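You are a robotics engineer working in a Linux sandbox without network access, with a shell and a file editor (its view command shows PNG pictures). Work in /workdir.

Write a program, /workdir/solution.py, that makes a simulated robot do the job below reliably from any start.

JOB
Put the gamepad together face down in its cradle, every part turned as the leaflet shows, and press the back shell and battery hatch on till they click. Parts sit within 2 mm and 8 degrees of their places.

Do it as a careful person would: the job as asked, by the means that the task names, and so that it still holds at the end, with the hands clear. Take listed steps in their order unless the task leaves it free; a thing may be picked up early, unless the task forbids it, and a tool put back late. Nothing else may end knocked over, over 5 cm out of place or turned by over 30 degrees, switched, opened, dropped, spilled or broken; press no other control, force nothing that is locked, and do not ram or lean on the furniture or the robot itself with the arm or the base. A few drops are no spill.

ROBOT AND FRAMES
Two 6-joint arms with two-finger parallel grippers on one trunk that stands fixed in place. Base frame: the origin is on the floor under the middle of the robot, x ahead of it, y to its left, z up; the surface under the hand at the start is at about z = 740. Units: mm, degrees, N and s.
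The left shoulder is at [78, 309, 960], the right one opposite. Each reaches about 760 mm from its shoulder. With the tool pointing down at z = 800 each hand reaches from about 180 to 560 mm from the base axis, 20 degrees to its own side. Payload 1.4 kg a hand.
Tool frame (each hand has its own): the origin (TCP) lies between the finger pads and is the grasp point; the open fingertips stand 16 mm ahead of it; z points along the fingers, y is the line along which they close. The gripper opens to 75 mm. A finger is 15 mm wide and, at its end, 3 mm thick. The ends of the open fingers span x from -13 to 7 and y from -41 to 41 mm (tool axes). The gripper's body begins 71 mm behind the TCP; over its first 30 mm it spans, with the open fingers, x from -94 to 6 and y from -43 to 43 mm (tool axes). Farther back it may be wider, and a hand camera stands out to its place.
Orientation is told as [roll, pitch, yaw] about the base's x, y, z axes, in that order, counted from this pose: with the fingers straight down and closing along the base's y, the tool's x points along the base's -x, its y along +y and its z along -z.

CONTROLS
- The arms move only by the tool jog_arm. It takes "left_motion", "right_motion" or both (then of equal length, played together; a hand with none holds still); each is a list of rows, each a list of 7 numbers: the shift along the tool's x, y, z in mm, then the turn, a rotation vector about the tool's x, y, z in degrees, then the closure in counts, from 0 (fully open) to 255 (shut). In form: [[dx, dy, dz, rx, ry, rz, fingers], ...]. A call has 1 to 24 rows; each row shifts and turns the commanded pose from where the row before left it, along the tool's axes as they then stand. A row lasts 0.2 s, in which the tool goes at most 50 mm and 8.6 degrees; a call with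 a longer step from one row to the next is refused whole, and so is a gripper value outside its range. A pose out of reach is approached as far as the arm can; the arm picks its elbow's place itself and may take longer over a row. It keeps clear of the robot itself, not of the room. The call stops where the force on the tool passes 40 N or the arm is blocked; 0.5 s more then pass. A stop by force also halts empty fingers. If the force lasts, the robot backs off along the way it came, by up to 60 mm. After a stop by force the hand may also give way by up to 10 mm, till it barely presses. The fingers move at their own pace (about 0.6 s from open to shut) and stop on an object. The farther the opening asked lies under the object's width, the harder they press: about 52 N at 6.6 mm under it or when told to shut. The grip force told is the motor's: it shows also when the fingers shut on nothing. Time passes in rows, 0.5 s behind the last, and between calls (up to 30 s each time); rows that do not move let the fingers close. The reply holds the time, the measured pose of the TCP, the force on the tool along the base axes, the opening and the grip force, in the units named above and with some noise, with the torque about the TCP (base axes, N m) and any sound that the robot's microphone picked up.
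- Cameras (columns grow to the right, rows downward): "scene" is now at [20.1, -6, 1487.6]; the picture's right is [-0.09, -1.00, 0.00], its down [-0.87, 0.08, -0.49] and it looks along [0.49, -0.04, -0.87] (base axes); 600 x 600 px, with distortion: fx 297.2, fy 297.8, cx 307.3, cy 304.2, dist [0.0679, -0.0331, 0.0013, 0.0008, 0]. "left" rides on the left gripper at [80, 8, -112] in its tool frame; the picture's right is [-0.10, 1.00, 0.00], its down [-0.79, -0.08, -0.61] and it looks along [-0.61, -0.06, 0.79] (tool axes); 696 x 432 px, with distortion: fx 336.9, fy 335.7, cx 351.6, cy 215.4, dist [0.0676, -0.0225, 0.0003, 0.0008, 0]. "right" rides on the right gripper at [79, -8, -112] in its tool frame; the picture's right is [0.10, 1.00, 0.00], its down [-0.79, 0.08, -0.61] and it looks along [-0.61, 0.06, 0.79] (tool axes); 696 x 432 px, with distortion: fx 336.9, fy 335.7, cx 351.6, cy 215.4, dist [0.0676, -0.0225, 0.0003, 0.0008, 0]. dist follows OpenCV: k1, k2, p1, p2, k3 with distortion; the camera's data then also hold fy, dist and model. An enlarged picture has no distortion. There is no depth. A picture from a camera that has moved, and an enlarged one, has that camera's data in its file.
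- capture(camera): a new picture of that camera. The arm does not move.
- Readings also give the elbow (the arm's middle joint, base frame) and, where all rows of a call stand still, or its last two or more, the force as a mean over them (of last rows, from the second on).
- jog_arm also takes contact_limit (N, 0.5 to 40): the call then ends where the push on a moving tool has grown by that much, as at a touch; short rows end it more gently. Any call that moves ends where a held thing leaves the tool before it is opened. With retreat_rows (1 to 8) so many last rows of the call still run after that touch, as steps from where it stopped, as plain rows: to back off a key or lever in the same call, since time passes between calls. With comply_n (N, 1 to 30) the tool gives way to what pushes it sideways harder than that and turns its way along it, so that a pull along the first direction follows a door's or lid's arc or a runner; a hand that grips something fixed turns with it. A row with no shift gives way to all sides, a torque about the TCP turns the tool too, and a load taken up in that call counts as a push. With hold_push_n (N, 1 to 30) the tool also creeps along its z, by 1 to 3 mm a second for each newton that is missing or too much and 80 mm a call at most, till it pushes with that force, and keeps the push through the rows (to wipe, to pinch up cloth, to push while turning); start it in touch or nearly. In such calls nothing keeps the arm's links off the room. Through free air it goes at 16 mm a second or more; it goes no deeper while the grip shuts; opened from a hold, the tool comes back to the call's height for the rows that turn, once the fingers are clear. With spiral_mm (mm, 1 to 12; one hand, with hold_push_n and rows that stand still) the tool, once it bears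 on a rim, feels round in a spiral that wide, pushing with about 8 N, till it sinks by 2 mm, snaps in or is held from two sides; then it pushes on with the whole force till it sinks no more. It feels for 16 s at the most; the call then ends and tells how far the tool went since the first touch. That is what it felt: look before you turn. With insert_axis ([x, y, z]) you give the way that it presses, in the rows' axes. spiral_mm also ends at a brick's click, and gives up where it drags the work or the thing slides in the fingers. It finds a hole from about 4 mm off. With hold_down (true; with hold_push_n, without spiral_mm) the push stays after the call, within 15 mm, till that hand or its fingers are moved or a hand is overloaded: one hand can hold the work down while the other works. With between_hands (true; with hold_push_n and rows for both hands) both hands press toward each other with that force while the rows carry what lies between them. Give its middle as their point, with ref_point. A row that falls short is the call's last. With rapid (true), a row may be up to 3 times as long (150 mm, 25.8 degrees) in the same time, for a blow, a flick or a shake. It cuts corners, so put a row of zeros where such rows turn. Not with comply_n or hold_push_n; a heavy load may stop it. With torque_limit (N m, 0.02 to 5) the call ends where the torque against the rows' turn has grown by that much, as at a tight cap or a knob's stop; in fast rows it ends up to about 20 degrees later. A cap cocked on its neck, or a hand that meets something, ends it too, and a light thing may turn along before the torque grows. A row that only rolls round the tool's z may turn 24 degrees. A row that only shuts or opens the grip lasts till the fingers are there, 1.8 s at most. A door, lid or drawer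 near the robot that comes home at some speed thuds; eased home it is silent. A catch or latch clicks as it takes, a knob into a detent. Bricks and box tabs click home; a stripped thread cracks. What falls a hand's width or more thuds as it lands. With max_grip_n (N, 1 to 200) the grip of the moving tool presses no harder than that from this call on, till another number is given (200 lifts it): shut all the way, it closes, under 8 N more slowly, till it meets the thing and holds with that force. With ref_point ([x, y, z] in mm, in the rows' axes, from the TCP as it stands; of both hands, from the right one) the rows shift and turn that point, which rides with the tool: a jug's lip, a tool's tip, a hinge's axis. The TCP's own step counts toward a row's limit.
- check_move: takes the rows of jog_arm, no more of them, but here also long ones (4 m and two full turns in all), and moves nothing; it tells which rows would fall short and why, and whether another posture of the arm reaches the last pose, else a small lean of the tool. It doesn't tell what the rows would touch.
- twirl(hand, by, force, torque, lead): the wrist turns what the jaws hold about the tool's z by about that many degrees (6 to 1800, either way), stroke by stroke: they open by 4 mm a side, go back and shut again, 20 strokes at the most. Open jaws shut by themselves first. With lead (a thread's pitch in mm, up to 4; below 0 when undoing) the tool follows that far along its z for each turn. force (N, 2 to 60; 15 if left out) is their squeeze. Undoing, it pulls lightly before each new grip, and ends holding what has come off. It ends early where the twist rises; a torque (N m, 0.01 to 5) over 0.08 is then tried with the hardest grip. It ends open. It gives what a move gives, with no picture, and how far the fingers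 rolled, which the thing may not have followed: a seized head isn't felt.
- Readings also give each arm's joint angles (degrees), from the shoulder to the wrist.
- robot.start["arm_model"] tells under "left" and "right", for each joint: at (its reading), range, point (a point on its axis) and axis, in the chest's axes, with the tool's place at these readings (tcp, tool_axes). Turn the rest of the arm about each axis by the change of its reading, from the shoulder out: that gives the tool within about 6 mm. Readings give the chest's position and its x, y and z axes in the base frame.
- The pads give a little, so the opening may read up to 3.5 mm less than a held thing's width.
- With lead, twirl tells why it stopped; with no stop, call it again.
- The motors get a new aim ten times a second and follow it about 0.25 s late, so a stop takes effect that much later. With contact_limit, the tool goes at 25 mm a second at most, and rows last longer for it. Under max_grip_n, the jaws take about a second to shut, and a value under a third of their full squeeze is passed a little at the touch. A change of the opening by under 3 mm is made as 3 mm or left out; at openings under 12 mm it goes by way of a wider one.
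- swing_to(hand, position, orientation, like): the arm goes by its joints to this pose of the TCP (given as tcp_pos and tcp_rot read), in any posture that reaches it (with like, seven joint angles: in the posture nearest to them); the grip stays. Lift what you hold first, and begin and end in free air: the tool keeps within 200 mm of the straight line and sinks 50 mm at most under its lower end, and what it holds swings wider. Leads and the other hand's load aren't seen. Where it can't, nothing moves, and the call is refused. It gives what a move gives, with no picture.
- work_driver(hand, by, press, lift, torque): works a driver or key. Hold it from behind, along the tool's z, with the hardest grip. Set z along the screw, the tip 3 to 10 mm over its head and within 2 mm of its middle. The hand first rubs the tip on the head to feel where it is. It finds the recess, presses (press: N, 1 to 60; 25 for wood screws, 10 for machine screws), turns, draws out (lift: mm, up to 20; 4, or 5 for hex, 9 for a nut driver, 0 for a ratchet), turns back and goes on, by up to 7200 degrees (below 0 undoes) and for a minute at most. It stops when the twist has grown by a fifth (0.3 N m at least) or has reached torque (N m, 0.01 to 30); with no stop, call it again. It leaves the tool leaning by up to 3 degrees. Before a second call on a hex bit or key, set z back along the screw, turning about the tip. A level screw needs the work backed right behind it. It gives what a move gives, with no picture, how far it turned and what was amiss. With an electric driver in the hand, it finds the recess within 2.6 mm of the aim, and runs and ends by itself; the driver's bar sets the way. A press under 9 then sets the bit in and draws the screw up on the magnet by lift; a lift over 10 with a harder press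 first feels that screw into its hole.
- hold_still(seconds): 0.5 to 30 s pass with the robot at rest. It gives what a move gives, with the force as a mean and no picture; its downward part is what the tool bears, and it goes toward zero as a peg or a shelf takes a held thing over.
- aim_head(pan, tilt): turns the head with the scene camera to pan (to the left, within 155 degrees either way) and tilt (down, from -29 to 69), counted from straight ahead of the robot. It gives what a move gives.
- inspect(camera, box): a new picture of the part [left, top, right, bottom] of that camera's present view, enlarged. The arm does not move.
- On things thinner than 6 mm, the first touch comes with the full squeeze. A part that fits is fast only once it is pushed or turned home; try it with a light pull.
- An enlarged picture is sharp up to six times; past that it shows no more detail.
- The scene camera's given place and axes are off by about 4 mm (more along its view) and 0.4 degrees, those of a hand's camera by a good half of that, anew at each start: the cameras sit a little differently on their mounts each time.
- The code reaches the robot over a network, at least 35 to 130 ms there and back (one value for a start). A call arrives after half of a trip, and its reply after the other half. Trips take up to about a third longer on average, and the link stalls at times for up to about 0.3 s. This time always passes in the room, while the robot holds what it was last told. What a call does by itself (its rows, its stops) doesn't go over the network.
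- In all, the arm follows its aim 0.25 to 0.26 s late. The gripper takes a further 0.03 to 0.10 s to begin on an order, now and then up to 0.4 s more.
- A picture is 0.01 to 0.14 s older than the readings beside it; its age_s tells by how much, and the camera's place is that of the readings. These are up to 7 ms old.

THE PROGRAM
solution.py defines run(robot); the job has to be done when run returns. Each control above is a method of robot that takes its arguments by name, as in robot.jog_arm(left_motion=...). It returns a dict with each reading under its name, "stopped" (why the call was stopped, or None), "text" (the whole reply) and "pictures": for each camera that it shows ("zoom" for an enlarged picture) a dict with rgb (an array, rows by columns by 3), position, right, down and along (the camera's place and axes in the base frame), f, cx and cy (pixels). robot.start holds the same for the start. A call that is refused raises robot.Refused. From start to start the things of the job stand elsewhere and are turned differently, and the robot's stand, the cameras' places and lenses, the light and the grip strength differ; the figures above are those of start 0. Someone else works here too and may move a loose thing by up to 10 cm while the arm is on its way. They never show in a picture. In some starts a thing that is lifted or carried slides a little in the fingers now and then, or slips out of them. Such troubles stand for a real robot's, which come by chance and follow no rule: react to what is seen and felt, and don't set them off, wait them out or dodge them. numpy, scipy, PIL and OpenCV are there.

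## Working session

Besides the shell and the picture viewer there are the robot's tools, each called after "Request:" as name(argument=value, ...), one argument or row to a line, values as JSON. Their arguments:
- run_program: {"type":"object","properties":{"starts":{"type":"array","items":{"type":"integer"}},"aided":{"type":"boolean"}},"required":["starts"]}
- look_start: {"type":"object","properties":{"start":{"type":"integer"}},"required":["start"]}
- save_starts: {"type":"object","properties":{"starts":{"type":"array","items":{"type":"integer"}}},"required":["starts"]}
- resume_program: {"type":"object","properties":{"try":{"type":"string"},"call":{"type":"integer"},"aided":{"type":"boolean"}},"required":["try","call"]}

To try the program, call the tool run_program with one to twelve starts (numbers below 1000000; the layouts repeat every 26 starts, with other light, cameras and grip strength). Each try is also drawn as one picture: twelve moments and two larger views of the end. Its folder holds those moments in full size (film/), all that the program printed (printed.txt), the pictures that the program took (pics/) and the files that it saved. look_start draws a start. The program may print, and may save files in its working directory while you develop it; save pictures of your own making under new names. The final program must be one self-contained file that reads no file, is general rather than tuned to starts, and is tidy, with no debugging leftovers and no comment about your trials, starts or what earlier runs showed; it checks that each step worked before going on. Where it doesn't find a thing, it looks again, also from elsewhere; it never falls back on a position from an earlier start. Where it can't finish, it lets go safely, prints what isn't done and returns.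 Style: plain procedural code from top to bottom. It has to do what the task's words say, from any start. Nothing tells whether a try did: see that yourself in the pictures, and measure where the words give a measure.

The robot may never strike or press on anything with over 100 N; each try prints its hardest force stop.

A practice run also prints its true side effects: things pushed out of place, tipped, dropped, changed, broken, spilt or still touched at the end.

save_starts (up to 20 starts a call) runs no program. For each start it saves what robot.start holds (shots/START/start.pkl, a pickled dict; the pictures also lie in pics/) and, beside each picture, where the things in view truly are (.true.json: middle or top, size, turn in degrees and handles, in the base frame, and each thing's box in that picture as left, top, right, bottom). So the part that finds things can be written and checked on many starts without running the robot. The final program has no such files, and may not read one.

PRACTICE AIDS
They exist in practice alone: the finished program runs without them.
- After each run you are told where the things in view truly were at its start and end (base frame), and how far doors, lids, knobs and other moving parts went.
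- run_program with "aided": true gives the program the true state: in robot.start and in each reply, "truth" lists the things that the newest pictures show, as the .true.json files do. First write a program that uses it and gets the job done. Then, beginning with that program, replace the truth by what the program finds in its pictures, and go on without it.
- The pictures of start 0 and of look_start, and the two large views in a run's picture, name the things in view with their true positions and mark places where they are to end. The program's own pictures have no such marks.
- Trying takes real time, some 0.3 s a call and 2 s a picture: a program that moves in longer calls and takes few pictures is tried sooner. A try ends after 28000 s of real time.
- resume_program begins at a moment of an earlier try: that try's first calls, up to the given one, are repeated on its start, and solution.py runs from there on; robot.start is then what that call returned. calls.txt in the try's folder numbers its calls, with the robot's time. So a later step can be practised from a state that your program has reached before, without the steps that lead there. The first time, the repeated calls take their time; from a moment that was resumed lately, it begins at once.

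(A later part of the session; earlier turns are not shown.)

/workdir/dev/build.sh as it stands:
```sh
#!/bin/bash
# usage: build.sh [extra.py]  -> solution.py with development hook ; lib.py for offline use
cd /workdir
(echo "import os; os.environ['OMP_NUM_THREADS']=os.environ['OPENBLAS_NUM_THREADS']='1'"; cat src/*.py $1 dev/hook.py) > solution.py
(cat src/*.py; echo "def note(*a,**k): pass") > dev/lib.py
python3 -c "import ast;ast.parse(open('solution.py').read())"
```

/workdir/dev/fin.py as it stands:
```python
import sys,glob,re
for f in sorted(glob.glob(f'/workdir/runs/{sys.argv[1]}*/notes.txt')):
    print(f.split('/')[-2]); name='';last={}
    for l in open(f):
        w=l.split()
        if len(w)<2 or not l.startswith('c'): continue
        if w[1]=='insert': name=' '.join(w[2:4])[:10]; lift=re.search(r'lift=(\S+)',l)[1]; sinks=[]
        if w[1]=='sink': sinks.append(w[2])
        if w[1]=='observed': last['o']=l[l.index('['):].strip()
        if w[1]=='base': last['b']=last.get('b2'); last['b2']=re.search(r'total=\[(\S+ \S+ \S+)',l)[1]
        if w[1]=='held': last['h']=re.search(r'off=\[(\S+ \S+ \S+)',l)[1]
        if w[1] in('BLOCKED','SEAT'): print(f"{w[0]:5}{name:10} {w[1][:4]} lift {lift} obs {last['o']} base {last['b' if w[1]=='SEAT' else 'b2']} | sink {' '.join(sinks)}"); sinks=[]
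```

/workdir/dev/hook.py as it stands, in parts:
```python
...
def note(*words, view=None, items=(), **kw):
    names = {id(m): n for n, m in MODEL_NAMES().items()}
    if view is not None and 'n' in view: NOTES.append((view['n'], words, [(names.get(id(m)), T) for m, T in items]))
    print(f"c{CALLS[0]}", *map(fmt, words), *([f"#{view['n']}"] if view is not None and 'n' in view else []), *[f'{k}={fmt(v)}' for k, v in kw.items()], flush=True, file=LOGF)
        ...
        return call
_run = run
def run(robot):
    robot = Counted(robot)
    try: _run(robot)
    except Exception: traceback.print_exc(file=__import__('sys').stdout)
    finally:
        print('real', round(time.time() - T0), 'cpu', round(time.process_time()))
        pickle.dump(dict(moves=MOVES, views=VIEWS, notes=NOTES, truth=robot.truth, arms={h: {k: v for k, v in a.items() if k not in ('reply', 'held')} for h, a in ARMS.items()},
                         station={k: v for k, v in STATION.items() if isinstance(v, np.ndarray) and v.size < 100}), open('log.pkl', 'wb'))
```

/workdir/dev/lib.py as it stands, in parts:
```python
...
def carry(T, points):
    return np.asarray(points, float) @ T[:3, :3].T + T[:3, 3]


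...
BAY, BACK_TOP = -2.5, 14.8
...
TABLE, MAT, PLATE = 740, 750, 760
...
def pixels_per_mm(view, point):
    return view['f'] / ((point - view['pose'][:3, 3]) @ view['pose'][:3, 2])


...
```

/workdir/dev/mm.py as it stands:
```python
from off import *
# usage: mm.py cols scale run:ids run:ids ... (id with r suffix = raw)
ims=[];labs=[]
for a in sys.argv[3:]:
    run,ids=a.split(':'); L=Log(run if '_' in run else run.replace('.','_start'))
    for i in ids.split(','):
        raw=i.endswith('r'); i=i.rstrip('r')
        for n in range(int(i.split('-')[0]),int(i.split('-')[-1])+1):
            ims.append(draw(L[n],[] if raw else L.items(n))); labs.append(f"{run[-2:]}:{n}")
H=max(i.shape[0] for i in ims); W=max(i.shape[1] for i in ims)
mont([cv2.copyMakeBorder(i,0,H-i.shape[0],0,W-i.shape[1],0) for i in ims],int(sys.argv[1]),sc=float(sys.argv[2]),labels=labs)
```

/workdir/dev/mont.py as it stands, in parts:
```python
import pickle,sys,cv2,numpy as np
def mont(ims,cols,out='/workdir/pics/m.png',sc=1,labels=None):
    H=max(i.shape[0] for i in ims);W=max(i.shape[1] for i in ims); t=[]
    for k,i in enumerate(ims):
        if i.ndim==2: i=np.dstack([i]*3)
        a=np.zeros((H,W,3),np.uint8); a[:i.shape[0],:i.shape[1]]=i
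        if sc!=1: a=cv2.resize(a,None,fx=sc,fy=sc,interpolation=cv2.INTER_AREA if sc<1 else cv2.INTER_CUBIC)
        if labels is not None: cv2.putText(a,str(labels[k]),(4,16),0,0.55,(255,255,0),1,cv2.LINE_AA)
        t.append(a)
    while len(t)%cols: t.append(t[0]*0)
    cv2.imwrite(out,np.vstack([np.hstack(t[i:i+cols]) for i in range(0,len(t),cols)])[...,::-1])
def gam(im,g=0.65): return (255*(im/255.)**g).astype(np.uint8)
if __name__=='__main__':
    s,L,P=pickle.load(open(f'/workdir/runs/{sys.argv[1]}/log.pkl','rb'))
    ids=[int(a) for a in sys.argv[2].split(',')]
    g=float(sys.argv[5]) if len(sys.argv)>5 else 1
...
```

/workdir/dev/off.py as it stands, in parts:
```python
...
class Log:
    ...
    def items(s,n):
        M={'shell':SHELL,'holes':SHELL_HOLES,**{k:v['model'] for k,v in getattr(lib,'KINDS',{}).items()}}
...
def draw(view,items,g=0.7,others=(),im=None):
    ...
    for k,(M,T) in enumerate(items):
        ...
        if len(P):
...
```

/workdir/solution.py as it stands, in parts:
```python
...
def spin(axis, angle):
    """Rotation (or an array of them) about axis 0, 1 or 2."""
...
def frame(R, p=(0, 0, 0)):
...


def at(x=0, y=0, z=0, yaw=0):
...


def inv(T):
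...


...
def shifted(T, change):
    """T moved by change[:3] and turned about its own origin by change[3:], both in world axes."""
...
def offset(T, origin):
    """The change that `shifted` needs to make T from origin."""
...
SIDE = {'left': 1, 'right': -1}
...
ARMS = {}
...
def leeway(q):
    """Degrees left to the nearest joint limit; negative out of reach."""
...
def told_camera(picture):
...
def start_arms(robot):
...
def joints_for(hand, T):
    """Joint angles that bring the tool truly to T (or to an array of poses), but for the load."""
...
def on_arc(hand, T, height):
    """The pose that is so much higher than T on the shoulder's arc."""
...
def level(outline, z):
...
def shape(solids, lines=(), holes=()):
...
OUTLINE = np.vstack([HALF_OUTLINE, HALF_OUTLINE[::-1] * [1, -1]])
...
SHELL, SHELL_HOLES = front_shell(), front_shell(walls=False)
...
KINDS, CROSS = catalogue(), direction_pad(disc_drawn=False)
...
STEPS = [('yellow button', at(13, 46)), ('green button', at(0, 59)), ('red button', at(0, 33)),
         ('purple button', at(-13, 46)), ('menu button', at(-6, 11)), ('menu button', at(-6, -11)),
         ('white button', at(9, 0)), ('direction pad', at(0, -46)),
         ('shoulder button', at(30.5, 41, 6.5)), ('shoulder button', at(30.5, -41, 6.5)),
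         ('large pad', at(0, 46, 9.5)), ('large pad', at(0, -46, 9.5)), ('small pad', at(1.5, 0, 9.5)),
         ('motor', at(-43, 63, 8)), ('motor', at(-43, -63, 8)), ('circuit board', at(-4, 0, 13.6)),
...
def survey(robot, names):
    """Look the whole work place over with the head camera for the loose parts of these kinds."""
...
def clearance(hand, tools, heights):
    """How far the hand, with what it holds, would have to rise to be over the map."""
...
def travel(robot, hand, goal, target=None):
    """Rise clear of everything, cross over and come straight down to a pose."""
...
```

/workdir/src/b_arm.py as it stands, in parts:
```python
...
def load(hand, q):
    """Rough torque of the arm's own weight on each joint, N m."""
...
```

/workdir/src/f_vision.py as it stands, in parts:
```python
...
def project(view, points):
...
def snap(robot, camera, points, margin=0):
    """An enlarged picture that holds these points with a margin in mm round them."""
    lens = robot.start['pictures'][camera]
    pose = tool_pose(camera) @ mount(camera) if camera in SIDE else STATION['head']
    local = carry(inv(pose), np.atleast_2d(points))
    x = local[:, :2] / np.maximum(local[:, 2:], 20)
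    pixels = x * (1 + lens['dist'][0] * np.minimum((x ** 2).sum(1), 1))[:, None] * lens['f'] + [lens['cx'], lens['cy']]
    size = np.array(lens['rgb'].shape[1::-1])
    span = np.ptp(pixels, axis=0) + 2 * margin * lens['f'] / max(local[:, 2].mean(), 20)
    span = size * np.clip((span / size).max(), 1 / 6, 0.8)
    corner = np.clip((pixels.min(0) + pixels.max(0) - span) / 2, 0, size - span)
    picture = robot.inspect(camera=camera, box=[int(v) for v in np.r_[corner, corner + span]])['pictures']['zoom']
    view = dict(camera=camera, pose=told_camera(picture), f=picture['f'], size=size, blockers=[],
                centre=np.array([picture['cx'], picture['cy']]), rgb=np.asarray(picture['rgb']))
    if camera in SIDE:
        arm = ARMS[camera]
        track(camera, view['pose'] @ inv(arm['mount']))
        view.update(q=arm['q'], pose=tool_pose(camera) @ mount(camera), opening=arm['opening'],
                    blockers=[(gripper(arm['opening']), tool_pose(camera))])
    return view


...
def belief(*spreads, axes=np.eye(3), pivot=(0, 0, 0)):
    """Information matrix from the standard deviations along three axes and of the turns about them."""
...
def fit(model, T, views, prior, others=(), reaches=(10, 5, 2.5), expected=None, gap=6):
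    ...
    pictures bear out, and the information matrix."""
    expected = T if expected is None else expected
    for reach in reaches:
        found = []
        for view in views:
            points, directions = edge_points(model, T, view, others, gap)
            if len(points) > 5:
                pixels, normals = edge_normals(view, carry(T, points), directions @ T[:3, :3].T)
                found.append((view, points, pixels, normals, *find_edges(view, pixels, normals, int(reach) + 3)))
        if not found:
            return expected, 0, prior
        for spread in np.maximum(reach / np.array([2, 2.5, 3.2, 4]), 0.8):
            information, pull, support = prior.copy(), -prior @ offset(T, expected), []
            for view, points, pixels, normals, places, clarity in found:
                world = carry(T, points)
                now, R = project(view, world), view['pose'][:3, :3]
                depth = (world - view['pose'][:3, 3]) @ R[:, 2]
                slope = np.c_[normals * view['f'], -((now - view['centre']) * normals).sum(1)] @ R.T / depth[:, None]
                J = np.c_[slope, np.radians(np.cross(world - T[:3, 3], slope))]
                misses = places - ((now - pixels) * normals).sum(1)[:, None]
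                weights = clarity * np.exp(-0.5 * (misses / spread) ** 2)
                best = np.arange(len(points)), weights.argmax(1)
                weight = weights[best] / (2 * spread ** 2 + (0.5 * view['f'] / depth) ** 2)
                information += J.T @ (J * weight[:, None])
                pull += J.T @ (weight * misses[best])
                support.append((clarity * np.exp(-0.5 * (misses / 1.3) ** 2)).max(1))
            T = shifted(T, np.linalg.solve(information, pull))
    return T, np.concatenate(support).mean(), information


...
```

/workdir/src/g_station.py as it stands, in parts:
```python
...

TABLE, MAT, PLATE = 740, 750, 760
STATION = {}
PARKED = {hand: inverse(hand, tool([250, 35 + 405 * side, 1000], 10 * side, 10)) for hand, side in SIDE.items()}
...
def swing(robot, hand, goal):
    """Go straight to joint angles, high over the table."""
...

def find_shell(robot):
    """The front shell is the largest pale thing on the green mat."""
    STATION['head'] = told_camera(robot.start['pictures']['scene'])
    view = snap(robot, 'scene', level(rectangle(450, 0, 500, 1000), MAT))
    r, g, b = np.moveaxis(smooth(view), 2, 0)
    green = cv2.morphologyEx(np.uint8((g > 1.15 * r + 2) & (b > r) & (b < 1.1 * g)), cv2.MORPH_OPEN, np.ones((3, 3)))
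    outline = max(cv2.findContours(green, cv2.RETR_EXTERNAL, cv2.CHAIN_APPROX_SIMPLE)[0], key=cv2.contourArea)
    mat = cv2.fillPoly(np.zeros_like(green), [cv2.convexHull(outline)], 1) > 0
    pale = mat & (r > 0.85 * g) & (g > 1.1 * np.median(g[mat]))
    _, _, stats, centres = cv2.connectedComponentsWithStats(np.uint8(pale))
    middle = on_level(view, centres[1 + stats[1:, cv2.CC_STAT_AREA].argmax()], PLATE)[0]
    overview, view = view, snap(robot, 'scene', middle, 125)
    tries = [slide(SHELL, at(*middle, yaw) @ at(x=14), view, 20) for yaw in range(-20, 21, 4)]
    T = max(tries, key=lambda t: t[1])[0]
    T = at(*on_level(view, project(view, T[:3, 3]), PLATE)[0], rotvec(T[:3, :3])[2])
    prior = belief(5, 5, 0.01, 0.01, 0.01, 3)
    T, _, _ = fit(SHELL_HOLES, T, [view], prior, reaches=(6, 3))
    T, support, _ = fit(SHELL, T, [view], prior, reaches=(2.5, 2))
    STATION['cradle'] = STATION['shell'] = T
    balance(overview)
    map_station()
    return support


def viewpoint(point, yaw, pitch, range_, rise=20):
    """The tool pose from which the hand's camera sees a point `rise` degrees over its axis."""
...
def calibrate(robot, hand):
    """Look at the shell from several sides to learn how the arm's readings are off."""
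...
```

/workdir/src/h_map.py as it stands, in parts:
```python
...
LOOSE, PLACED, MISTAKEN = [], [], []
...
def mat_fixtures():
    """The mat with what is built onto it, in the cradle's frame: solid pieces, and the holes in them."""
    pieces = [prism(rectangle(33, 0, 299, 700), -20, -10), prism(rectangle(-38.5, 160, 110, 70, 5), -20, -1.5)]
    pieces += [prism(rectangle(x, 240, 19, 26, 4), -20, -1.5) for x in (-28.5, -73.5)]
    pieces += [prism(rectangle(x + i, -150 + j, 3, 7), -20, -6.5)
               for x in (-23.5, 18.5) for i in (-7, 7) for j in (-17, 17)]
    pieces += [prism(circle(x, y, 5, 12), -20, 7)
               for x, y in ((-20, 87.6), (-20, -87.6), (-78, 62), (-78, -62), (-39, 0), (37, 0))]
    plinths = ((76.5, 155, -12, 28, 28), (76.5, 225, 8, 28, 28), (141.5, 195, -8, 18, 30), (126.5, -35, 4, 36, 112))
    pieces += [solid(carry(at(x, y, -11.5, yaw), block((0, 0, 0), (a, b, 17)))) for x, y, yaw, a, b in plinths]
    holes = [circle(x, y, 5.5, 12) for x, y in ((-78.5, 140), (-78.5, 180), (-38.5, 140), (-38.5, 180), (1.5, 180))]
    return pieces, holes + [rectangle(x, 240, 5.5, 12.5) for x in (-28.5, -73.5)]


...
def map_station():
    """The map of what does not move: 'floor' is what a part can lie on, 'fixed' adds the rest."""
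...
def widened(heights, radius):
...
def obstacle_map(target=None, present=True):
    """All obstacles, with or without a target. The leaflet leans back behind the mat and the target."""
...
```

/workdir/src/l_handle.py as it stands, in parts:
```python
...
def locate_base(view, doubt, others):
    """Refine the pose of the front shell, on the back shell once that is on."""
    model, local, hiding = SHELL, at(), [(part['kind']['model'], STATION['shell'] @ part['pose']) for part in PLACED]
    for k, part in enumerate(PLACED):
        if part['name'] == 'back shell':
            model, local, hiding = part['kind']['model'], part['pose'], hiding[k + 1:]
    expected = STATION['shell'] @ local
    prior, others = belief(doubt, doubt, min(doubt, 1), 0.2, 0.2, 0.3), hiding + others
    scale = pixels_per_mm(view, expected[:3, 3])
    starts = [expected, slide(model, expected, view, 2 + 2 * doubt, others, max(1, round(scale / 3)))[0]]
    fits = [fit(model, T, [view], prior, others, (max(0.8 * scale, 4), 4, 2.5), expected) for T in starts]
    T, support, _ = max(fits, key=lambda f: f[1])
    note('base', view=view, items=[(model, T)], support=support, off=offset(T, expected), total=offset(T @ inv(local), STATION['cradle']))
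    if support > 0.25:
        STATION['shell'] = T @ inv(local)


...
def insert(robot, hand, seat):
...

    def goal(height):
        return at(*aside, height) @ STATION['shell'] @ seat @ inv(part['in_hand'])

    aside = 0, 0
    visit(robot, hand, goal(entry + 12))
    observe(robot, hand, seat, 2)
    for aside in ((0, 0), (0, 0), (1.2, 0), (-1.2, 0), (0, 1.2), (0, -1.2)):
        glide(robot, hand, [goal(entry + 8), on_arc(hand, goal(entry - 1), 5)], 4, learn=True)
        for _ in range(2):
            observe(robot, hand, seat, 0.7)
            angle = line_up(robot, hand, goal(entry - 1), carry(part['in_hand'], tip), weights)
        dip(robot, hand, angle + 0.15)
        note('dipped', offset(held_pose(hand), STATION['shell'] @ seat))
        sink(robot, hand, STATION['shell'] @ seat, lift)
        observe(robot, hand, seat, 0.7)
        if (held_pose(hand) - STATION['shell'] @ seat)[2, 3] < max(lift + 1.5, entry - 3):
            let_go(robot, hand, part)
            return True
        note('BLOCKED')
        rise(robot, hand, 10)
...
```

View /workdir/pics/m.png

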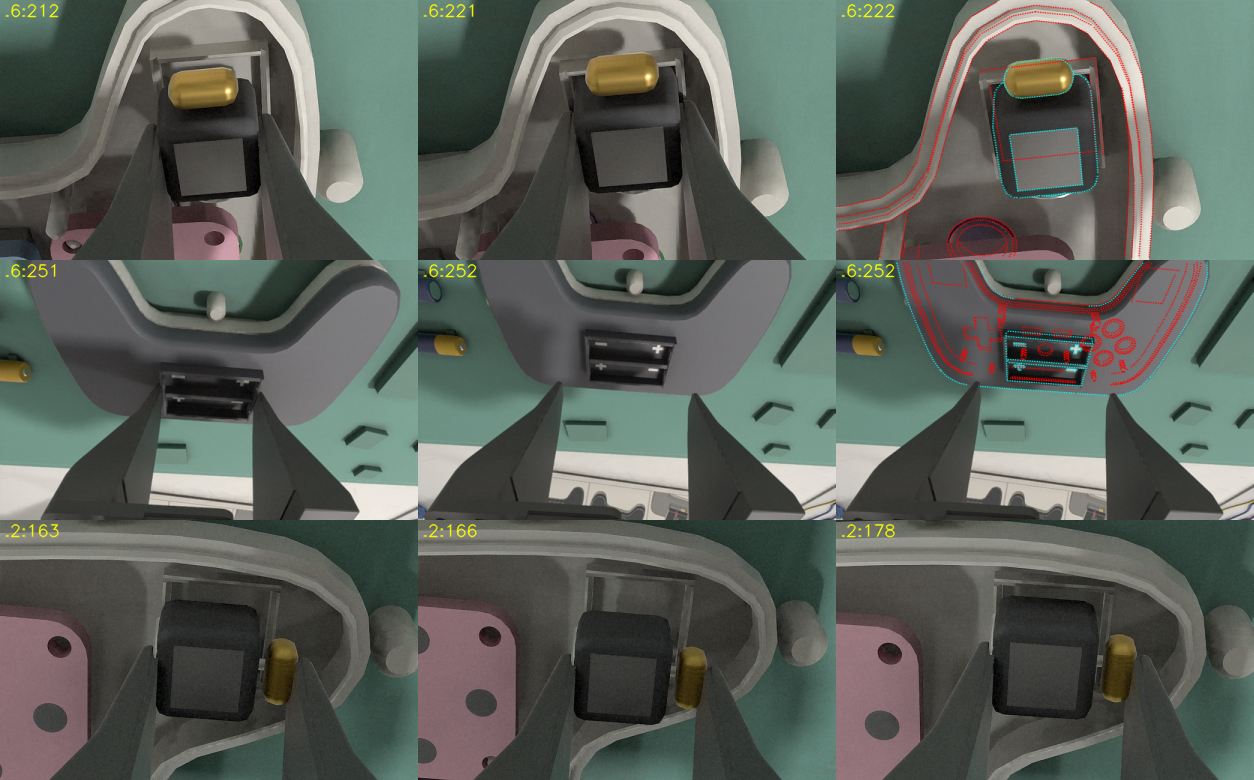

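```bash
cd /workdir/dev; cat parts.py | head -70; grep -E "c(75[0-9]|76[0-9]|800) .*#" ../runs/024_start6/notes.txt | cut -c1-60; grep -E "c6[5-7][0-9] .*#" ../runs/024_start2/notes.txt | cut -c1-60; python3 - <<'EOF'
import json,glob
for f in sorted(glob.glob('/workdir/shots/*/pics/*scene.true.json'))[:13]:
    d=json.load(open(f)); d=d if isinstance(d,list) else d.get('things',d)
    print(f.split('/')[3],[(x['name'][:5],x['centre'][2]) for x in d if 'butto' in x['name'] and x['centre'][2] not in(757,747,756,746)])
EOF
```

```text
from bund import *
def ring(x,y,r,z,n=16,up=1): return line(level(circle(x,y,r,n),z),(0,0,up))
def button(rf=6.5,rc=5,ct=0.5,cc=1.6,ch=1.6,zb=-7,zm=0,zt=7,cm=0.05):
    return shape([solid(lathe(0,0,[(rc-cc,zb),(rc,zb+ch),(rc,zm+1)])),solid(lathe(0,0,[(rf,zm),(rf,zt-ct),(rf-ct,zt)]))])
def menu(fx=9,fy=15,cx=4.6,cy=11.6,rf=0.6,rc=1.3,zb=-6.6,zm=-0.3,zt=6.7):
    return shape([solid(block((0,0,(zb+3)/2),(cx,cy,3-zb),rc)),solid(block((0,0,(zm+zt)/2),(fx,fy,zt-zm),rf))])
def dpad(r=15.2,ct=0.6,reach=12.7,half=4.1,rc=0.9,zb=-7,zm=0,zt=7):
    return shape([solid(block((0,0,(zb+3)/2),(a,b,3-zb),rc)) for a,b in ((2*reach,2*half),(2*half,2*reach))]+[solid(lathe(0,0,[(r,zm),(r,zt-ct),(r-ct,zt)]))])
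def shoulder(x0=-5.8,x1=1.9,w=26,h=13,hx=-2.6,hr=2,cx=3.9,ct=3.6,cw=25.4,chh=12.6,cr=1.5,cz=0,r=0.5):
    return shape([prism(rectangle((x0+x1)/2,0,x1-x0,w,r),-h/2,h/2),solid(block((cx,0,cz),(ct,cw,chh),cr))],[ring(hx,0,hr,h/2),ring(hx,0,hr,-h/2,up=-1)])
def large(w=40,r=6,h=5,hp=15,hr=2,dp=13,dr=3):
    return shape([prism(rectangle(0,0,w,w,r),-h/2,h/2)],[ring(i*hp,j*hp,hr,h/2) for i in (1,-1) for j in (1,-1)]+[ring(x*dp,y*dp,dr,h/2) for x,y in ((1,0),(-1,0),(0,1),(0,-1))])
def small(l=29,w=42,r=5,h=5,hx=8.5,hy=16,hr=2,d1=7.5,d2=-7.5,dy=11,dr=2.7):
    return shape([prism(rectangle(0,0,l,w,r),-h/2,h/2)],[ring(hx,j*hy,hr,h/2) for j in (1,-1)]+[ring(x,y,dr,h/2) for x,y in ((d1,0),(d2,dy),(d2,-dy))])
def pcb(l=50,w=128,r=4,t=1.6,hx=-21,hy=30,hr=2.4,cx=-21,cl=6,cw=25,ch=3,ux=22,ul=7,uw=18,uh=3,kx=0,ky=0,kw=14,kh=1.5,sx=3.5,sy=-35,sl=14,sw=18,sh=2):
    return shape([prism(rectangle(0,0,l,w,r),-t,0),prism(rectangle(cx,0,cl,cw),-.1,ch),prism(rectangle(ux,0,ul,uw),-.1,uh),prism(rectangle(kx,ky,kw,kw),-.1,kh),prism(rectangle(sx,sy,sl,sw),-.1,sh)],[ring(hx,j*hy,hr,0) for j in (1,-1)])
def cell(r=7,l=24,c=0.6,yb=11,nr=2.3,nl=0.8):
    R=spin(0,-90)
    body=lathe(0,0,[(r-c,-l),(r,c-l),(r,l-c),(r-c,l)])@R.T; nub=lathe(0,0,[(nr,l-1),(nr,l+nl)],12)@R.T
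    m=solid(body); band=lathe(0,0,[(r,yb)])@R.T; e=line(band); n=(e[:,:3]+e[:,3:6])*[1,0,1]; e[:,6:9]=e[:,9:12]=n/norm(n)[:,None]
    return shape([m,solid(nub)],[e])
def back(h=13,c=2.5,cz=2.5,g=0,bx=-3,bl=35.5,bw=53,bh=21,t=1.5,te=1.5,dv=2.5,dz=21,fz=13.5,my=17.5,mx=8.2,mr=3.6,mh=1):
    O=inset(OUTLINE,g); top=inset(OUTLINE,g+c); rings=[level(O,0),level(O,h-cz),level(top,h)]
    sol=[]
    for m in (O[:,0]>-33.5-g,(O[:,1]>37)&(O[:,0]<5),(O[:,1]<-37)&(O[:,0]<5)):
        sol.append(solid(np.vstack([r[m] for r in rings]),drawn=False))
    a,b=rectangle(bx,0,bl,bw),rectangle(bx,0,bl-2*t,bw-2*te)
    sol+=[prism(np.vstack([a[[i,i-1]],b[[i,i-1]]]),h-1,bh,drawn=False) for i in range(4)]+[prism(rectangle(bx,0,dv,bw-1),h-1,dz)]
    lines=[loft(rings),loft([level(a,h-1),level(a,bh)]),line(level(b,bh))]
    for s in (1,-1): lines+=[line(level(cross(bx+s*mx,-s*my,mr,mh),fz)),line(level(rectangle(bx+s*mx,s*my,2*mh,2*mr),fz))]
    return shape(sol,lines)
def refine(L,build,ids,T,free=None,info=None,par=None,rounds=2,show=True,slide_mm=5,ps=1.0,sv=0.8,reach=(8,5,3,2.5,2)):
    par=dict(defaults(build),**(par or {})); free=list(par) if free is None else free; V=[L[i] for i in ids]
    M=build(**par); Ts=[slide(M,T,v,slide_mm)[0] for v in V]
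    for k in range(rounds):
        G=[dict(T=frame(T[:3,:3],t[:3,3]),T0=T,info=belief(sv,sv,sv,.3,.3,.5 if k else 3),obs=[(v,0,np.eye(4),())]) for v,t in zip(V,Ts)]
        if k<rounds-1: sys.stdout=open(os.devnull,'w')
        par=bundle(build,par,free,G,reach=reach if k==0 else (4,3,2.5,2),ps=ps); Ts=[g['T'] for g in G]
        sys.stdout=sys.__stdout__; offs=np.array([offset(t,T) for t in Ts]); T=shifted(T,offs.mean(0))
    print('  pose',p6(T),'scatter',offs.std(0))
    M=build(**par); return par,[draw(v,[(M,t)],0.5) for v,t in zip(V,Ts)]
but=lambda f,*no:[k for k in defaults(f) if k not in no]
if __name__=='__main__':
    L=Log('013_start1'); L.restore(); ims=[]
    def go(*a,pick=(0,1),**k):
        a=list(a); a[2]=(at(-3.2,2,-0.4) if a[1][0]<70 else at(-2.4,0.8))@a[2]; p,im=refine(L,*a,**k); ims.extend(im[i] for i in pick)
    go(button,range(58,64),at(354,84,757),but(button,'zt','cm','cc','ch'),pick=(0,))
    go(button,range(12,16),at(586,118,747)@frame(spin(0,180)),but(button,'zt','cm','ct'),pick=(0,),slide_mm=8)
    go(menu,range(34,40),at(414,251,756.7,-81+90),but(menu,'zt'),pick=(0,))
    go(dpad,range(64,70),at(437,49,757,88),but(dpad,'zt'),pick=(0,))
    go(shoulder,range(22,28),at(484,248,756.5,164+90),but(shoulder,'x0'),pick=(1,))
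    go(shoulder,range(40,46),at(383,243,756.5,55+90),but(shoulder,'x0'),pick=(1,))
    go(large,range(28,34),at(450,195,759.5,8),pick=(0,))
    go(small,range(16,22),at(515,165,759.5,-8),pick=(0,))
    go(pcb,range(80,86),at(500,-65,758.6,4),pick=(3,))
    go(cell,range(92,98),at(390,-182,757.8,0),pick=(0,))
    go(back,range(86,92),at(468,-272,750,-4),pick=(2,3),slide_mm=12)
    mont(ims,3,sc=0.66)
c750 base #240 support=0.59 off=[0.54 0.41 1.27 -0.01 -0.02 
c750 SEAT circuit board #240 score=0.59 off=[0.02 -0.66 0.04
c752 examine back shell #241 score=0.68 off=[-1.66 -2.87 -1.
c755 examine back shell #242 score=0.64 off=[-2.17 0.52 -0.0
c761 before closing #243 off=[-0.58 0.08 -0.78 0.22 -0.01 -0
c764 held #244 score=0.53 off=[-0.3 0.31 0.9 0.39 0.03 -0.22
c766 base #245 support=0.49 off=[0.28 -0.72 -0.78 -0.04 -0.0
c766 held #245 score=0.53 off=[-0.44 0.41 1 0.38 -0.33 -0.16
c768 base #246 support=0.54 off=[0.28 -0.27 0.29 -0.02 0.01 
c768 held #246 score=0.53 off=[-0.47 0.4 0.96 0.28 -0.06 -0.
c800 base #252 support=0.48 off=[0.11 0.22 0.14 -0 0 -0.01] 
c800 SEAT back shell #252 score=0.53 off=[0.44 0.35 0.16 -0.
c652 base #189 support=0.66 off=[0.44 -0.63 1.62 -0.12 -0.03
c652 SEAT circuit board #189 score=0.54 off=[-0.11 0.43 0 -0
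c656 examine back shell #190 score=0.71 off=[-3.76 -7.93 -0.
c660 examine back shell #191 score=0.60 off=[2.82 0.16 0.16 
c674 before closing #192 off=[3.56 0.35 5.1 0.13 -0.51 -0.13
0 []
1 []
10 [('menu ', 759.0)]
11 [('pad b', 758.0)]
12 []
2 []
3 [('menu ', 759.0)]
4 []
5 []
6 []
7 []
8 []
9 []
```

```bash
cd /workdir/dev; cat > t25.py <<'EOF'
from off import *
ims=[]
def crop(run,n,r=40,local=(BAY,0,18),g=0.45):
    L=Log(run); v=L[n]; M,T=L.items(n)[-1]; c=project(v,carry(T,local))[0]; k=200/(r*pixels_per_mm(v,T[:3,3]))
    w=dict(v,f=v['f']*k,centre=(v['centre']-c)*k+[210,160],size=np.array([420,320]))
    w['rgb']=cv2.warpAffine(v['rgb'],np.float32([[k,0,210-c[0]*k],[0,k,160-c[1]*k]]),(420,320),flags=cv2.INTER_CUBIC)
    ims.append(draw(w,[(M,T)],g))
for n in (241,242,243,244): crop('024_start6',n)
for n in (191,192): crop('024_start2',n)
mont(ims,3)
EOF
python3 t25.py
```

```text
(no output)
```

View /workdir/pics/m.png

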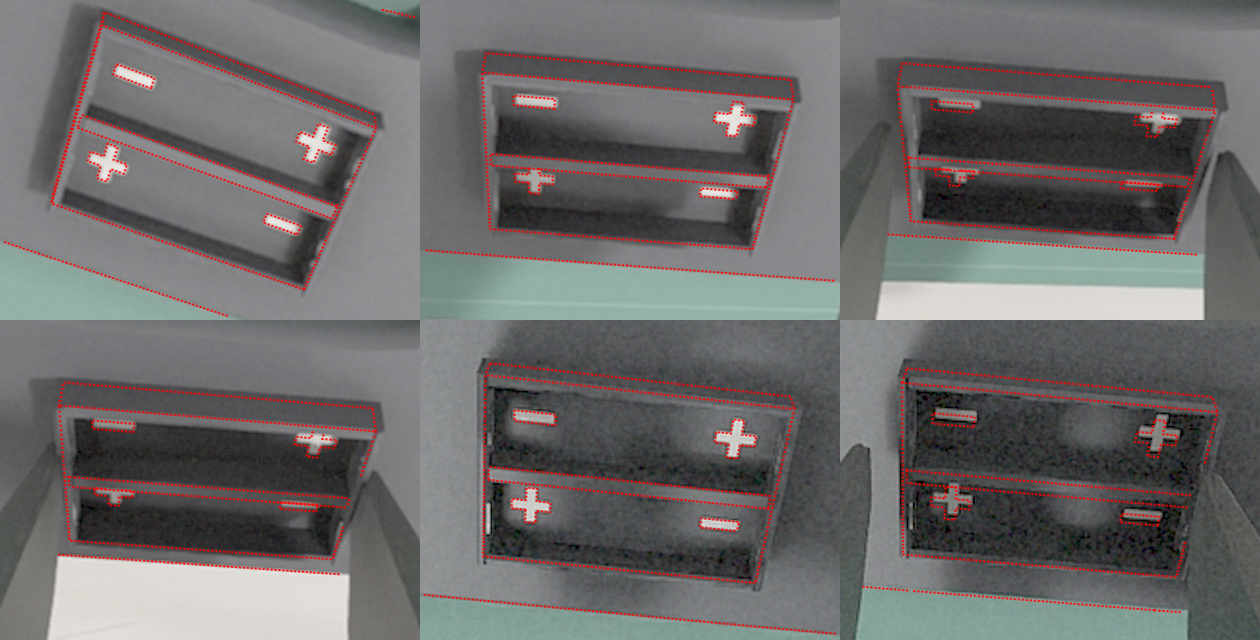

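```bash
cd /workdir; python3 - <<'EOF'
def sub(f,*pairs):
    s=open(f).read()
    for a,b in zip(pairs[::2],pairs[1::2]):
        assert a in s,(f,a)
        s=s.replace(a,b)
    open(f,'w').write(s)
open('dev/ed.py','w').write('''def sub(f,*pairs):
    f=f if '/' in f else __import__('glob').glob('/workdir/src/'+f+'*')[0]
    s=open(f).read()
    for a,b in zip(pairs[::2],pairs[1::2]):
        assert a in s,(f,a)
        s=s.replace(a,b)
    open(f,'w').write(s)
def between(f,a,b,new):
    f=f if '/' in f else __import__('glob').glob('/workdir/src/'+f+'*')[0]
    s=open(f).read(); i=s.index(a); j=s.index(b,i+1) if b else len(s)
    open(f,'w').write(s[:i]+new+s[j:])
''')
sub('src/g_station.py',"740, 750, 760","740, 750, 759")
sub('src/h_map.py',"700), -20, -10)","700), -20, -9)","70, 5), -20, -1.5)","70, 5), -20, -1)","26, 4), -20, -1.5)","26, 4), -20, -0.5)","3, 7), -20, -6.5)","3, 7), -20, -5.5)","at(x, y, -11.5, yaw)","at(x, y, -10.5, yaw)")
sub('src/f_vision.py',"lens = robot.start['pictures'][camera]","lens = STATION['lens', camera]","size = np.array(lens['rgb'].shape[1::-1])","size = lens['size']",
 "        for spread in np.maximum(reach / np.array([2, 2.5, 3.2, 4]), 0.8):\n","        for step in (2, 2.5, 3.2, 4):\n",
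 "                misses = places","                grain = np.hypot(0.8, 0.08 * view['f'] / depth.mean())\n                spread = max(reach / step, grain)\n                misses = places",
 "(misses / 1.3) ** 2","(misses / (1.6 * grain)) ** 2","reach, int(reach) + 3" if 0 else "int(reach) + 3","int(reach) + 4")
sub('src/g_station.py',"""    STATION['head'] = told_camera(robot.start['pictures']['scene'])
""","","def find_shell(robot):",'''def start_cameras(robot):
    STATION['head'] = told_camera(robot.start['pictures']['scene'])
    for camera, picture in robot.start['pictures'].items():
        STATION['lens', camera] = dict(picture, rgb=None, size=np.array(picture['rgb'].shape[1::-1]))


def find_shell(robot):''')
sub('src/l_handle.py',"""    expected = STATION['shell'] @ local
    prior, others = belief(doubt, doubt, min(doubt, 1), 0.2, 0.2, 0.3), hiding + others
""","""    expected = shifted(STATION['cradle'], offset(STATION['shell'], STATION['cradle']) * [1, 1, 0, 0, 0, 1]) @ local
    prior, others = belief(doubt, doubt, 0.2, 0.2, 0.2, 0.3), hiding + others
""","goal(entry - 1)","goal(entry)","on_arc(hand, goal(entry), 5)","on_arc(hand, goal(entry), 4.5)","angle + 0.15","angle + 0.2")
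s=open('dev/hook.py').read()
s=s.replace("_run = run\n","""def checkpoint(name):
    strip = lambda p: p and {k: v for k, v in p.items() if k != 'kind'}
    pickle.dump(dict(call=CALLS[0], arms={h: dict(a, reply=None, held=strip(a['held'])) for h, a in ARMS.items()}, loose=[strip(p) for p in LOOSE], placed=[strip(p) for p in PLACED],
                     mistaken=MISTAKEN, station={k: v for k, v in STATION.items() if k not in ('floor', 'fixed')}), open(f'ck_{name}.pkl', 'wb'))
def restore():
    import base64
    if 'RESUME' not in globals(): return False
    d = pickle.loads(base64.b64decode(RESUME)); full = lambda p: p and dict(p, kind=KINDS[p['name']])
    for h, a in d['arms'].items(): ARMS[h] = dict(a, held=full(a['held']))
    STATION.update(d['station']); map_station(); LOOSE[:] = map(full, d['loose']); PLACED[:] = map(full, d['placed']); MISTAKEN[:] = d['mistaken']; CALLS[0] = d['call']
    for p, (n, seat) in zip(PLACED, STEPS): p['pose'] = seat
    return True
_run = run
""").replace("if isinstance(v, np.ndarray) and v.size < 100}","if k not in ('floor', 'fixed')}")
open('dev/hook.py','w').write(s)
open('dev/resume.sh','w').write('''#!/bin/bash
# usage: resume.sh extra.py run_dir checkpoint -> solution.py that goes on from that checkpoint
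cd /workdir; dev/build.sh $1
python3 - $2 $3 <<'E'
import sys,pickle,base64,glob
f=glob.glob(f'runs/{sys.argv[1]}*/ck_{sys.argv[2]}.pkl')[0]; b=open(f,'rb').read()
open('solution.py','a').write(f"RESUME = {base64.b64encode(b)!r}\\n"); print(f,'call',pickle.loads(b)['call'])
E
''')
open('dev/r9.py','w').write('''def run(robot):
    start_arms(robot); start_cameras(robot)
    for hand in SIDE: swing(robot, hand, PARKED[hand])
    note('shell', find_shell(robot), STATION['cradle'])
    hand = 'right'
    calibrate(robot, hand)
    swing(robot, hand, PARKED[hand])
    survey(robot, ['back shell', 'hatch'])
    for part in list(LOOSE) + [dict(name='pocket', pose=STATION['cradle'] @ at(-43, -63), kind=None)]:
        middle = carry(part['pose'], [BAY, 0, 17]) if part['name'] == 'back shell' else part['pose'][:3, 3]
        bearing = np.degrees(np.arctan2(middle[1] + 300, middle[0] - 60))
        for yaw, pitch, roll in ((0, -5, 0), (45, 5, 0), (85, 25, 0), (40, 30, -20), (0, 40, 0), (-40, 30, 20), (-85, 25, 0), (-45, 5, 0), (0, 15, 0)):
            for ease in np.linspace(0, 1, 11):
                T = viewpoint(middle, bearing + yaw * (1 - ease), pitch + (25 - pitch) * ease, 185, 15)
                pivot = at(*middle, bearing + yaw * (1 - ease)); T = pivot @ frame(spin(0, roll)) @ inv(pivot) @ T
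                if leeway(joints_for(hand, T)) > 6 and clearance(hand, T, widened(obstacle_map(), 10))[0] < -8: break
            else: continue
            travel(robot, hand, T)
            items = [(part['kind']['model'], part['pose'])] if part['kind'] else [(SHELL, STATION['cradle'])]
            note(part['name'], view=snap(robot, hand, middle, 36 if part['kind'] else 25), items=items)
            if part['name'] == 'back shell': note('whole', view=snap(robot, hand, carry(part['pose'], level(OUTLINE, 5)), 5), items=items)
''')
EOF
chmod +x dev/resume.sh; dev/build.sh dev/r9.py; cat dev/bund.py
```

```text
from off import *
def closest(E,P,D):
    a=E[:,:3]; d=E[:,3:6]-a; L=norm(d); u=d/L[:,None]; out=np.zeros_like(P)
    for s in range(0,len(P),300):
        p=P[s:s+300]; t=np.clip(p@u.T-(a*u).sum(1),0,L)
        d2=(p*p).sum(1)[:,None]-2*p@a.T+(a*a).sum(1)-2*t*(p@u.T-(a*u).sum(1))+t*t
        k=(np.sqrt(np.maximum(d2,0))+5*(1-np.abs(D[s:s+300]@u.T))).argmin(1)
        out[s:s+300]=a[k]+t[np.arange(len(p)),k][:,None]*u[k]
    return out
def bundle(build,par,free,groups,reach=(6,4,3,2.5,2),ps=1.0,gap=5):
    """groups: dict(T,info,obs=[(view,key,local,others)]); build(**par) -> {key:model} or model"""
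    par=dict(par); par0=dict(par); nf=len(free); B=lambda p:(lambda m:m if 'edges' not in m else {0:m})(build(**p))
    for G in groups: G.setdefault('T0',G['T'].copy())
    for R in reach:
        M=B(par); Ms=[B({**par,k:par[k]+0.02}) for k in free]; data=[]
        for gi,G in enumerate(groups):
            G['sup']=[]
            for v,key,loc,oth in G['obs']:
                T=G['T']@loc; P,D=edge_points(M[key],T,v,oth,gap)
                if len(P)<3: continue
                X=carry(T,P); uv,n=edge_normals(v,X,D@T[:3,:3].T); off,w=find_edges(v,uv,n,int(R)+3)
                G['sup'].append((w*np.exp(-0.5*(off/1.3)**2)).max(1).mean())
                Jx=np.stack([((project(v,X+e*0.01)-uv)*n).sum(1)*100 for e in np.eye(3)],1); c=G['T'][:3,3]
                Jm=np.zeros((len(P),nf+6*len(groups))); Jm[:,nf+6*gi:nf+6*gi+6]=np.c_[Jx,np.radians(np.cross(X-c,Jx))]
                for k,Mk in enumerate(Ms): Jm[:,k]=(((closest(Mk[key]['edges'],P,D)-P)@T[:3,:3].T/0.02).clip(-3,3)*Jx).sum(1)
                data.append((Jm,off,w))
        Jm=np.vstack([d[0] for d in data]); off=np.vstack([d[1] for d in data]); w=np.vstack([d[2] for d in data]); x=np.zeros(Jm.shape[1])
        for it in range(8):
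            sig=max(0.7,R/(2+it*0.3)); d=off-(Jm@x)[:,None]; k=w*np.exp(-0.5*(d/sig)**2); i=np.arange(len(d)); j=k.argmax(1); r,k=d[i,j],0.3*k[i,j]/sig**2
            A=Jm.T@(Jm*k[:,None]); g=Jm.T@(k*r)
            A[:nf,:nf]+=np.eye(nf)/ps**2; g[:nf]-=(x[:nf]+np.array([par[k]-par0[k] for k in free]))/ps**2
            for gi,G in enumerate(groups):
                sl=slice(nf+6*gi,nf+6*gi+6); I=G['info']; A[sl,sl]+=I; g[sl]-=I@(x[sl]+offset(G['T'],G['T0']))
            x+=np.linalg.solve(A,g)
        for k,v in zip(free,x): par[k]+=float(v)
        for gi,G in enumerate(groups): G['T']=shifted(G['T'],x[nf+6*gi:nf+6*gi+6])
    sd=np.sqrt(np.diag(np.linalg.inv(A)))
    print(' '.join(f'{k}={par[k]:.2f}({s:.2f})' for k,s in zip(free,sd)),'| support',np.array([np.mean(G['sup']) for G in groups]))
    return par
def defaults(f):
    import inspect
    return {k:v.default for k,v in inspect.signature(f).parameters.items()}
```

Request:
run_program(
  starts=[6,8],
)

```text
start 6: the program ran to its end; ended at 155 s after 93 calls; force stops 0; side effects: none; picture: runs/025_start6/film.png
truly, at the start (base frame, mm): pad button middle [328.0, 103.0, 757.0], turned 37.0 degrees; pad button middle [314.0, 317.0, 757.0], turned -128.0 degrees; pad button middle [491.0, 34.0, 757.0], turned -12.0 degrees; home button middle [395.0, 230.0, 757.0], turned -112.0 degrees; pad button middle [480.0, 85.0, 757.0], turned 85.0 degrees; menu button middle [316.0, 249.0, 757.0], turned 58.0 degrees; large contact pad middle [500.0, 245.0, 759.0], turned -82.0 degrees; shoulder button middle [520.0, 95.0, 756.0], turned -68.0 degrees; rumble motor middle [321.0, -100.0, 758.0], turned -171.0 degrees; menu button middle [549.0, 147.0, 757.0], turned 60.0 degrees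; large contact pad middle [500.0, 175.0, 759.0], turned -102.0 degrees; shoulder button middle [417.0, 130.0, 756.0], turned 84.0 degrees; rumble motor middle [337.0, -157.0, 758.0], turned -132.0 degrees; direction pad middle [568.0, 306.0, 757.0], turned 63.0 degrees; small contact pad middle [565.0, 215.0, 759.0], turned -98.0 degrees; gamepad circuit board middle [550.0, -15.0, 760.0], turned -86.0 degrees
truly, at the end (base frame, mm): pad button middle [328.0, 103.0, 757.0], turned 37.0 degrees; pad button middle [314.0, 317.0, 757.0], turned -128.0 degrees; pad button middle [491.0, 34.0, 757.0], turned -12.0 degrees; home button middle [395.0, 230.0, 757.0], turned -112.0 degrees; pad button middle [480.0, 85.0, 757.0], turned 85.0 degrees; menu button middle [316.0, 249.0, 757.0], turned 58.0 degrees; large contact pad middle [500.0, 245.0, 759.0], turned -82.0 degrees; shoulder button middle [520.0, 95.0, 756.0], turned -68.0 degrees; rumble motor middle [321.0, -100.0, 758.0], turned -171.0 degrees; menu button middle [549.0, 147.0, 757.0], turned 60.0 degrees; large contact pad middle [500.0, 175.0, 759.0], turned -102.0 degrees; shoulder button middle [417.0, 130.0, 756.0], turned 84.0 degrees; rumble motor middle [337.0, -157.0, 758.0], turned -132.0 degrees; direction pad middle [568.0, 306.0, 757.0], turned 63.0 degrees; small contact pad middle [565.0, 215.0, 759.0], turned -98.0 degrees; gamepad circuit board middle [550.0, -15.0, 760.0], turned -86.0 degrees
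real 164 cpu 10

start 8: the program ran to its end; ended at 154 s after 93 calls; force stops 0; side effects: none; picture: runs/025_start8/film.png
truly, at the start (base frame, mm): pad button middle [248.0, 182.0, 747.0], turned -6.0 degrees; pad button middle [412.0, 415.0, 757.0], turned 150.0 degrees; home button middle [463.0, 193.0, 757.0], turned 148.0 degrees; pad button middle [425.0, 193.0, 757.0], turned 114.0 degrees; menu button middle [298.0, 397.0, 757.0], turned 157.0 degrees; large contact pad middle [450.0, 345.0, 759.0], turned -82.0 degrees; shoulder button middle [400.0, 232.0, 756.0], turned -133.0 degrees; rumble motor middle [564.0, -9.0, 754.0], turned -117.0 degrees; menu button middle [538.0, 394.0, 757.0], turned 83.0 degrees; large contact pad middle [450.0, 275.0, 759.0], turned -102.0 degrees; shoulder button middle [433.0, 59.0, 756.0], turned 114.0 degrees; rumble motor middle [379.0, -153.0, 758.0], turned -148.0 degrees; direction pad middle [379.0, 339.0, 757.0], turned 151.0 degrees; small contact pad middle [515.0, 315.0, 759.0], turned -98.0 degrees; gamepad circuit board middle [500.0, 85.0, 760.0], turned -86.0 degrees; penlight cell middle [481.0, -47.0, 757.0], turned 65.0 degrees
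truly, at the end (base frame, mm): pad button middle [248.0, 182.0, 747.0], turned -6.0 degrees; pad button middle [588.0, 246.0, 747.0], turned 140.0 degrees; pad button middle [412.0, 415.0, 757.0], turned 150.0 degrees; home button middle [463.0, 193.0, 757.0], turned 148.0 degrees; pad button middle [425.0, 193.0, 757.0], turned 114.0 degrees; menu button middle [298.0, 397.0, 757.0], turned 157.0 degrees; large contact pad middle [450.0, 345.0, 759.0], turned -82.0 degrees; shoulder button middle [400.0, 232.0, 756.0], turned -133.0 degrees; rumble motor middle [564.0, -9.0, 754.0], turned -117.0 degrees; menu button middle [538.0, 394.0, 757.0], turned 83.0 degrees; large contact pad middle [450.0, 275.0, 759.0], turned -102.0 degrees; shoulder button middle [433.0, 59.0, 756.0], turned 114.0 degrees; rumble motor middle [379.0, -153.0, 758.0], turned -148.0 degrees; direction pad middle [379.0, 339.0, 757.0], turned 151.0 degrees; small contact pad middle [515.0, 315.0, 759.0], turned -98.0 degrees; gamepad circuit board middle [500.0, 85.0, 760.0], turned -86.0 degrees
real 155 cpu 10
```

```bash
cd /workdir/dev
grep -E "shell #|hatch #|pocket #" ../runs/025_start6/notes.txt | cut -c1-30 | tr '\n' ' '; python3 mm.py 3 0.6 025.6:21r,25r,29r,33r,39,41,43,45,52r
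```

```text
c35 candidate back shell #20 s c35 candidate hatch #15 score= c37 back shell #21 c40 back shell #23 c43 back shell #25 c46 back shell #27 c49 back shell #29 c52 back shell #31 c55 back shell #33 c58 back shell #35 c61 back shell #37 c64 hatch #39 c66 hatch #40 c68 hatch #41 c71 hatch #42 c73 hatch #43 c75 hatch #44 c77 pocket #45 c79 pocket #46 c81 pocket #47 c83 pocket #48 c85 pocket #49 c87 pocket #50 c89 pocket #51 c91 pocket #52 c93 pocket #53 
```

View /workdir/pics/m.png

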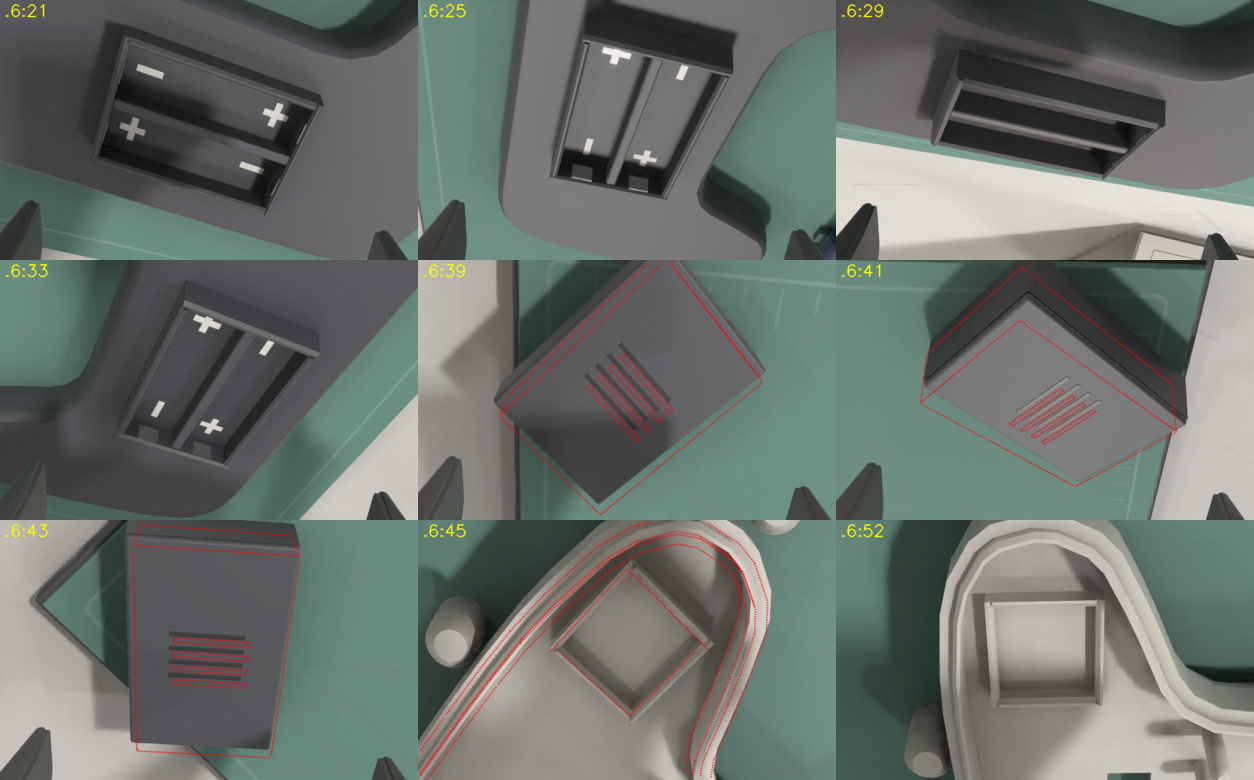

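```bash
cd /workdir/dev; cat > t26.py <<'EOF'
from off import *
ims=[]
def crop(run,n,local,r,g=0.5):
    L=Log(run); v=L[n]; M,T=L.items(n)[-1]; c=project(v,carry(T,local))[0]; k=300/(r*pixels_per_mm(v,T[:3,3]))
    ims.append(gam(cv2.warpAffine(v['rgb'],np.float32([[k,0,315-c[0]*k],[0,k,230-c[1]*k]]),(630,460),flags=cv2.INTER_CUBIC),g))
crop('025_start6',25,(BAY,0,18),36); crop('025_start6',29,(BAY,0,18),36); crop('025_start6',47,(-43,-63,2),20,1); crop('025_start6',42,(0,0,0),36)
mont(ims,2)
EOF
python3 t26.py
```

```text
(no output)
```

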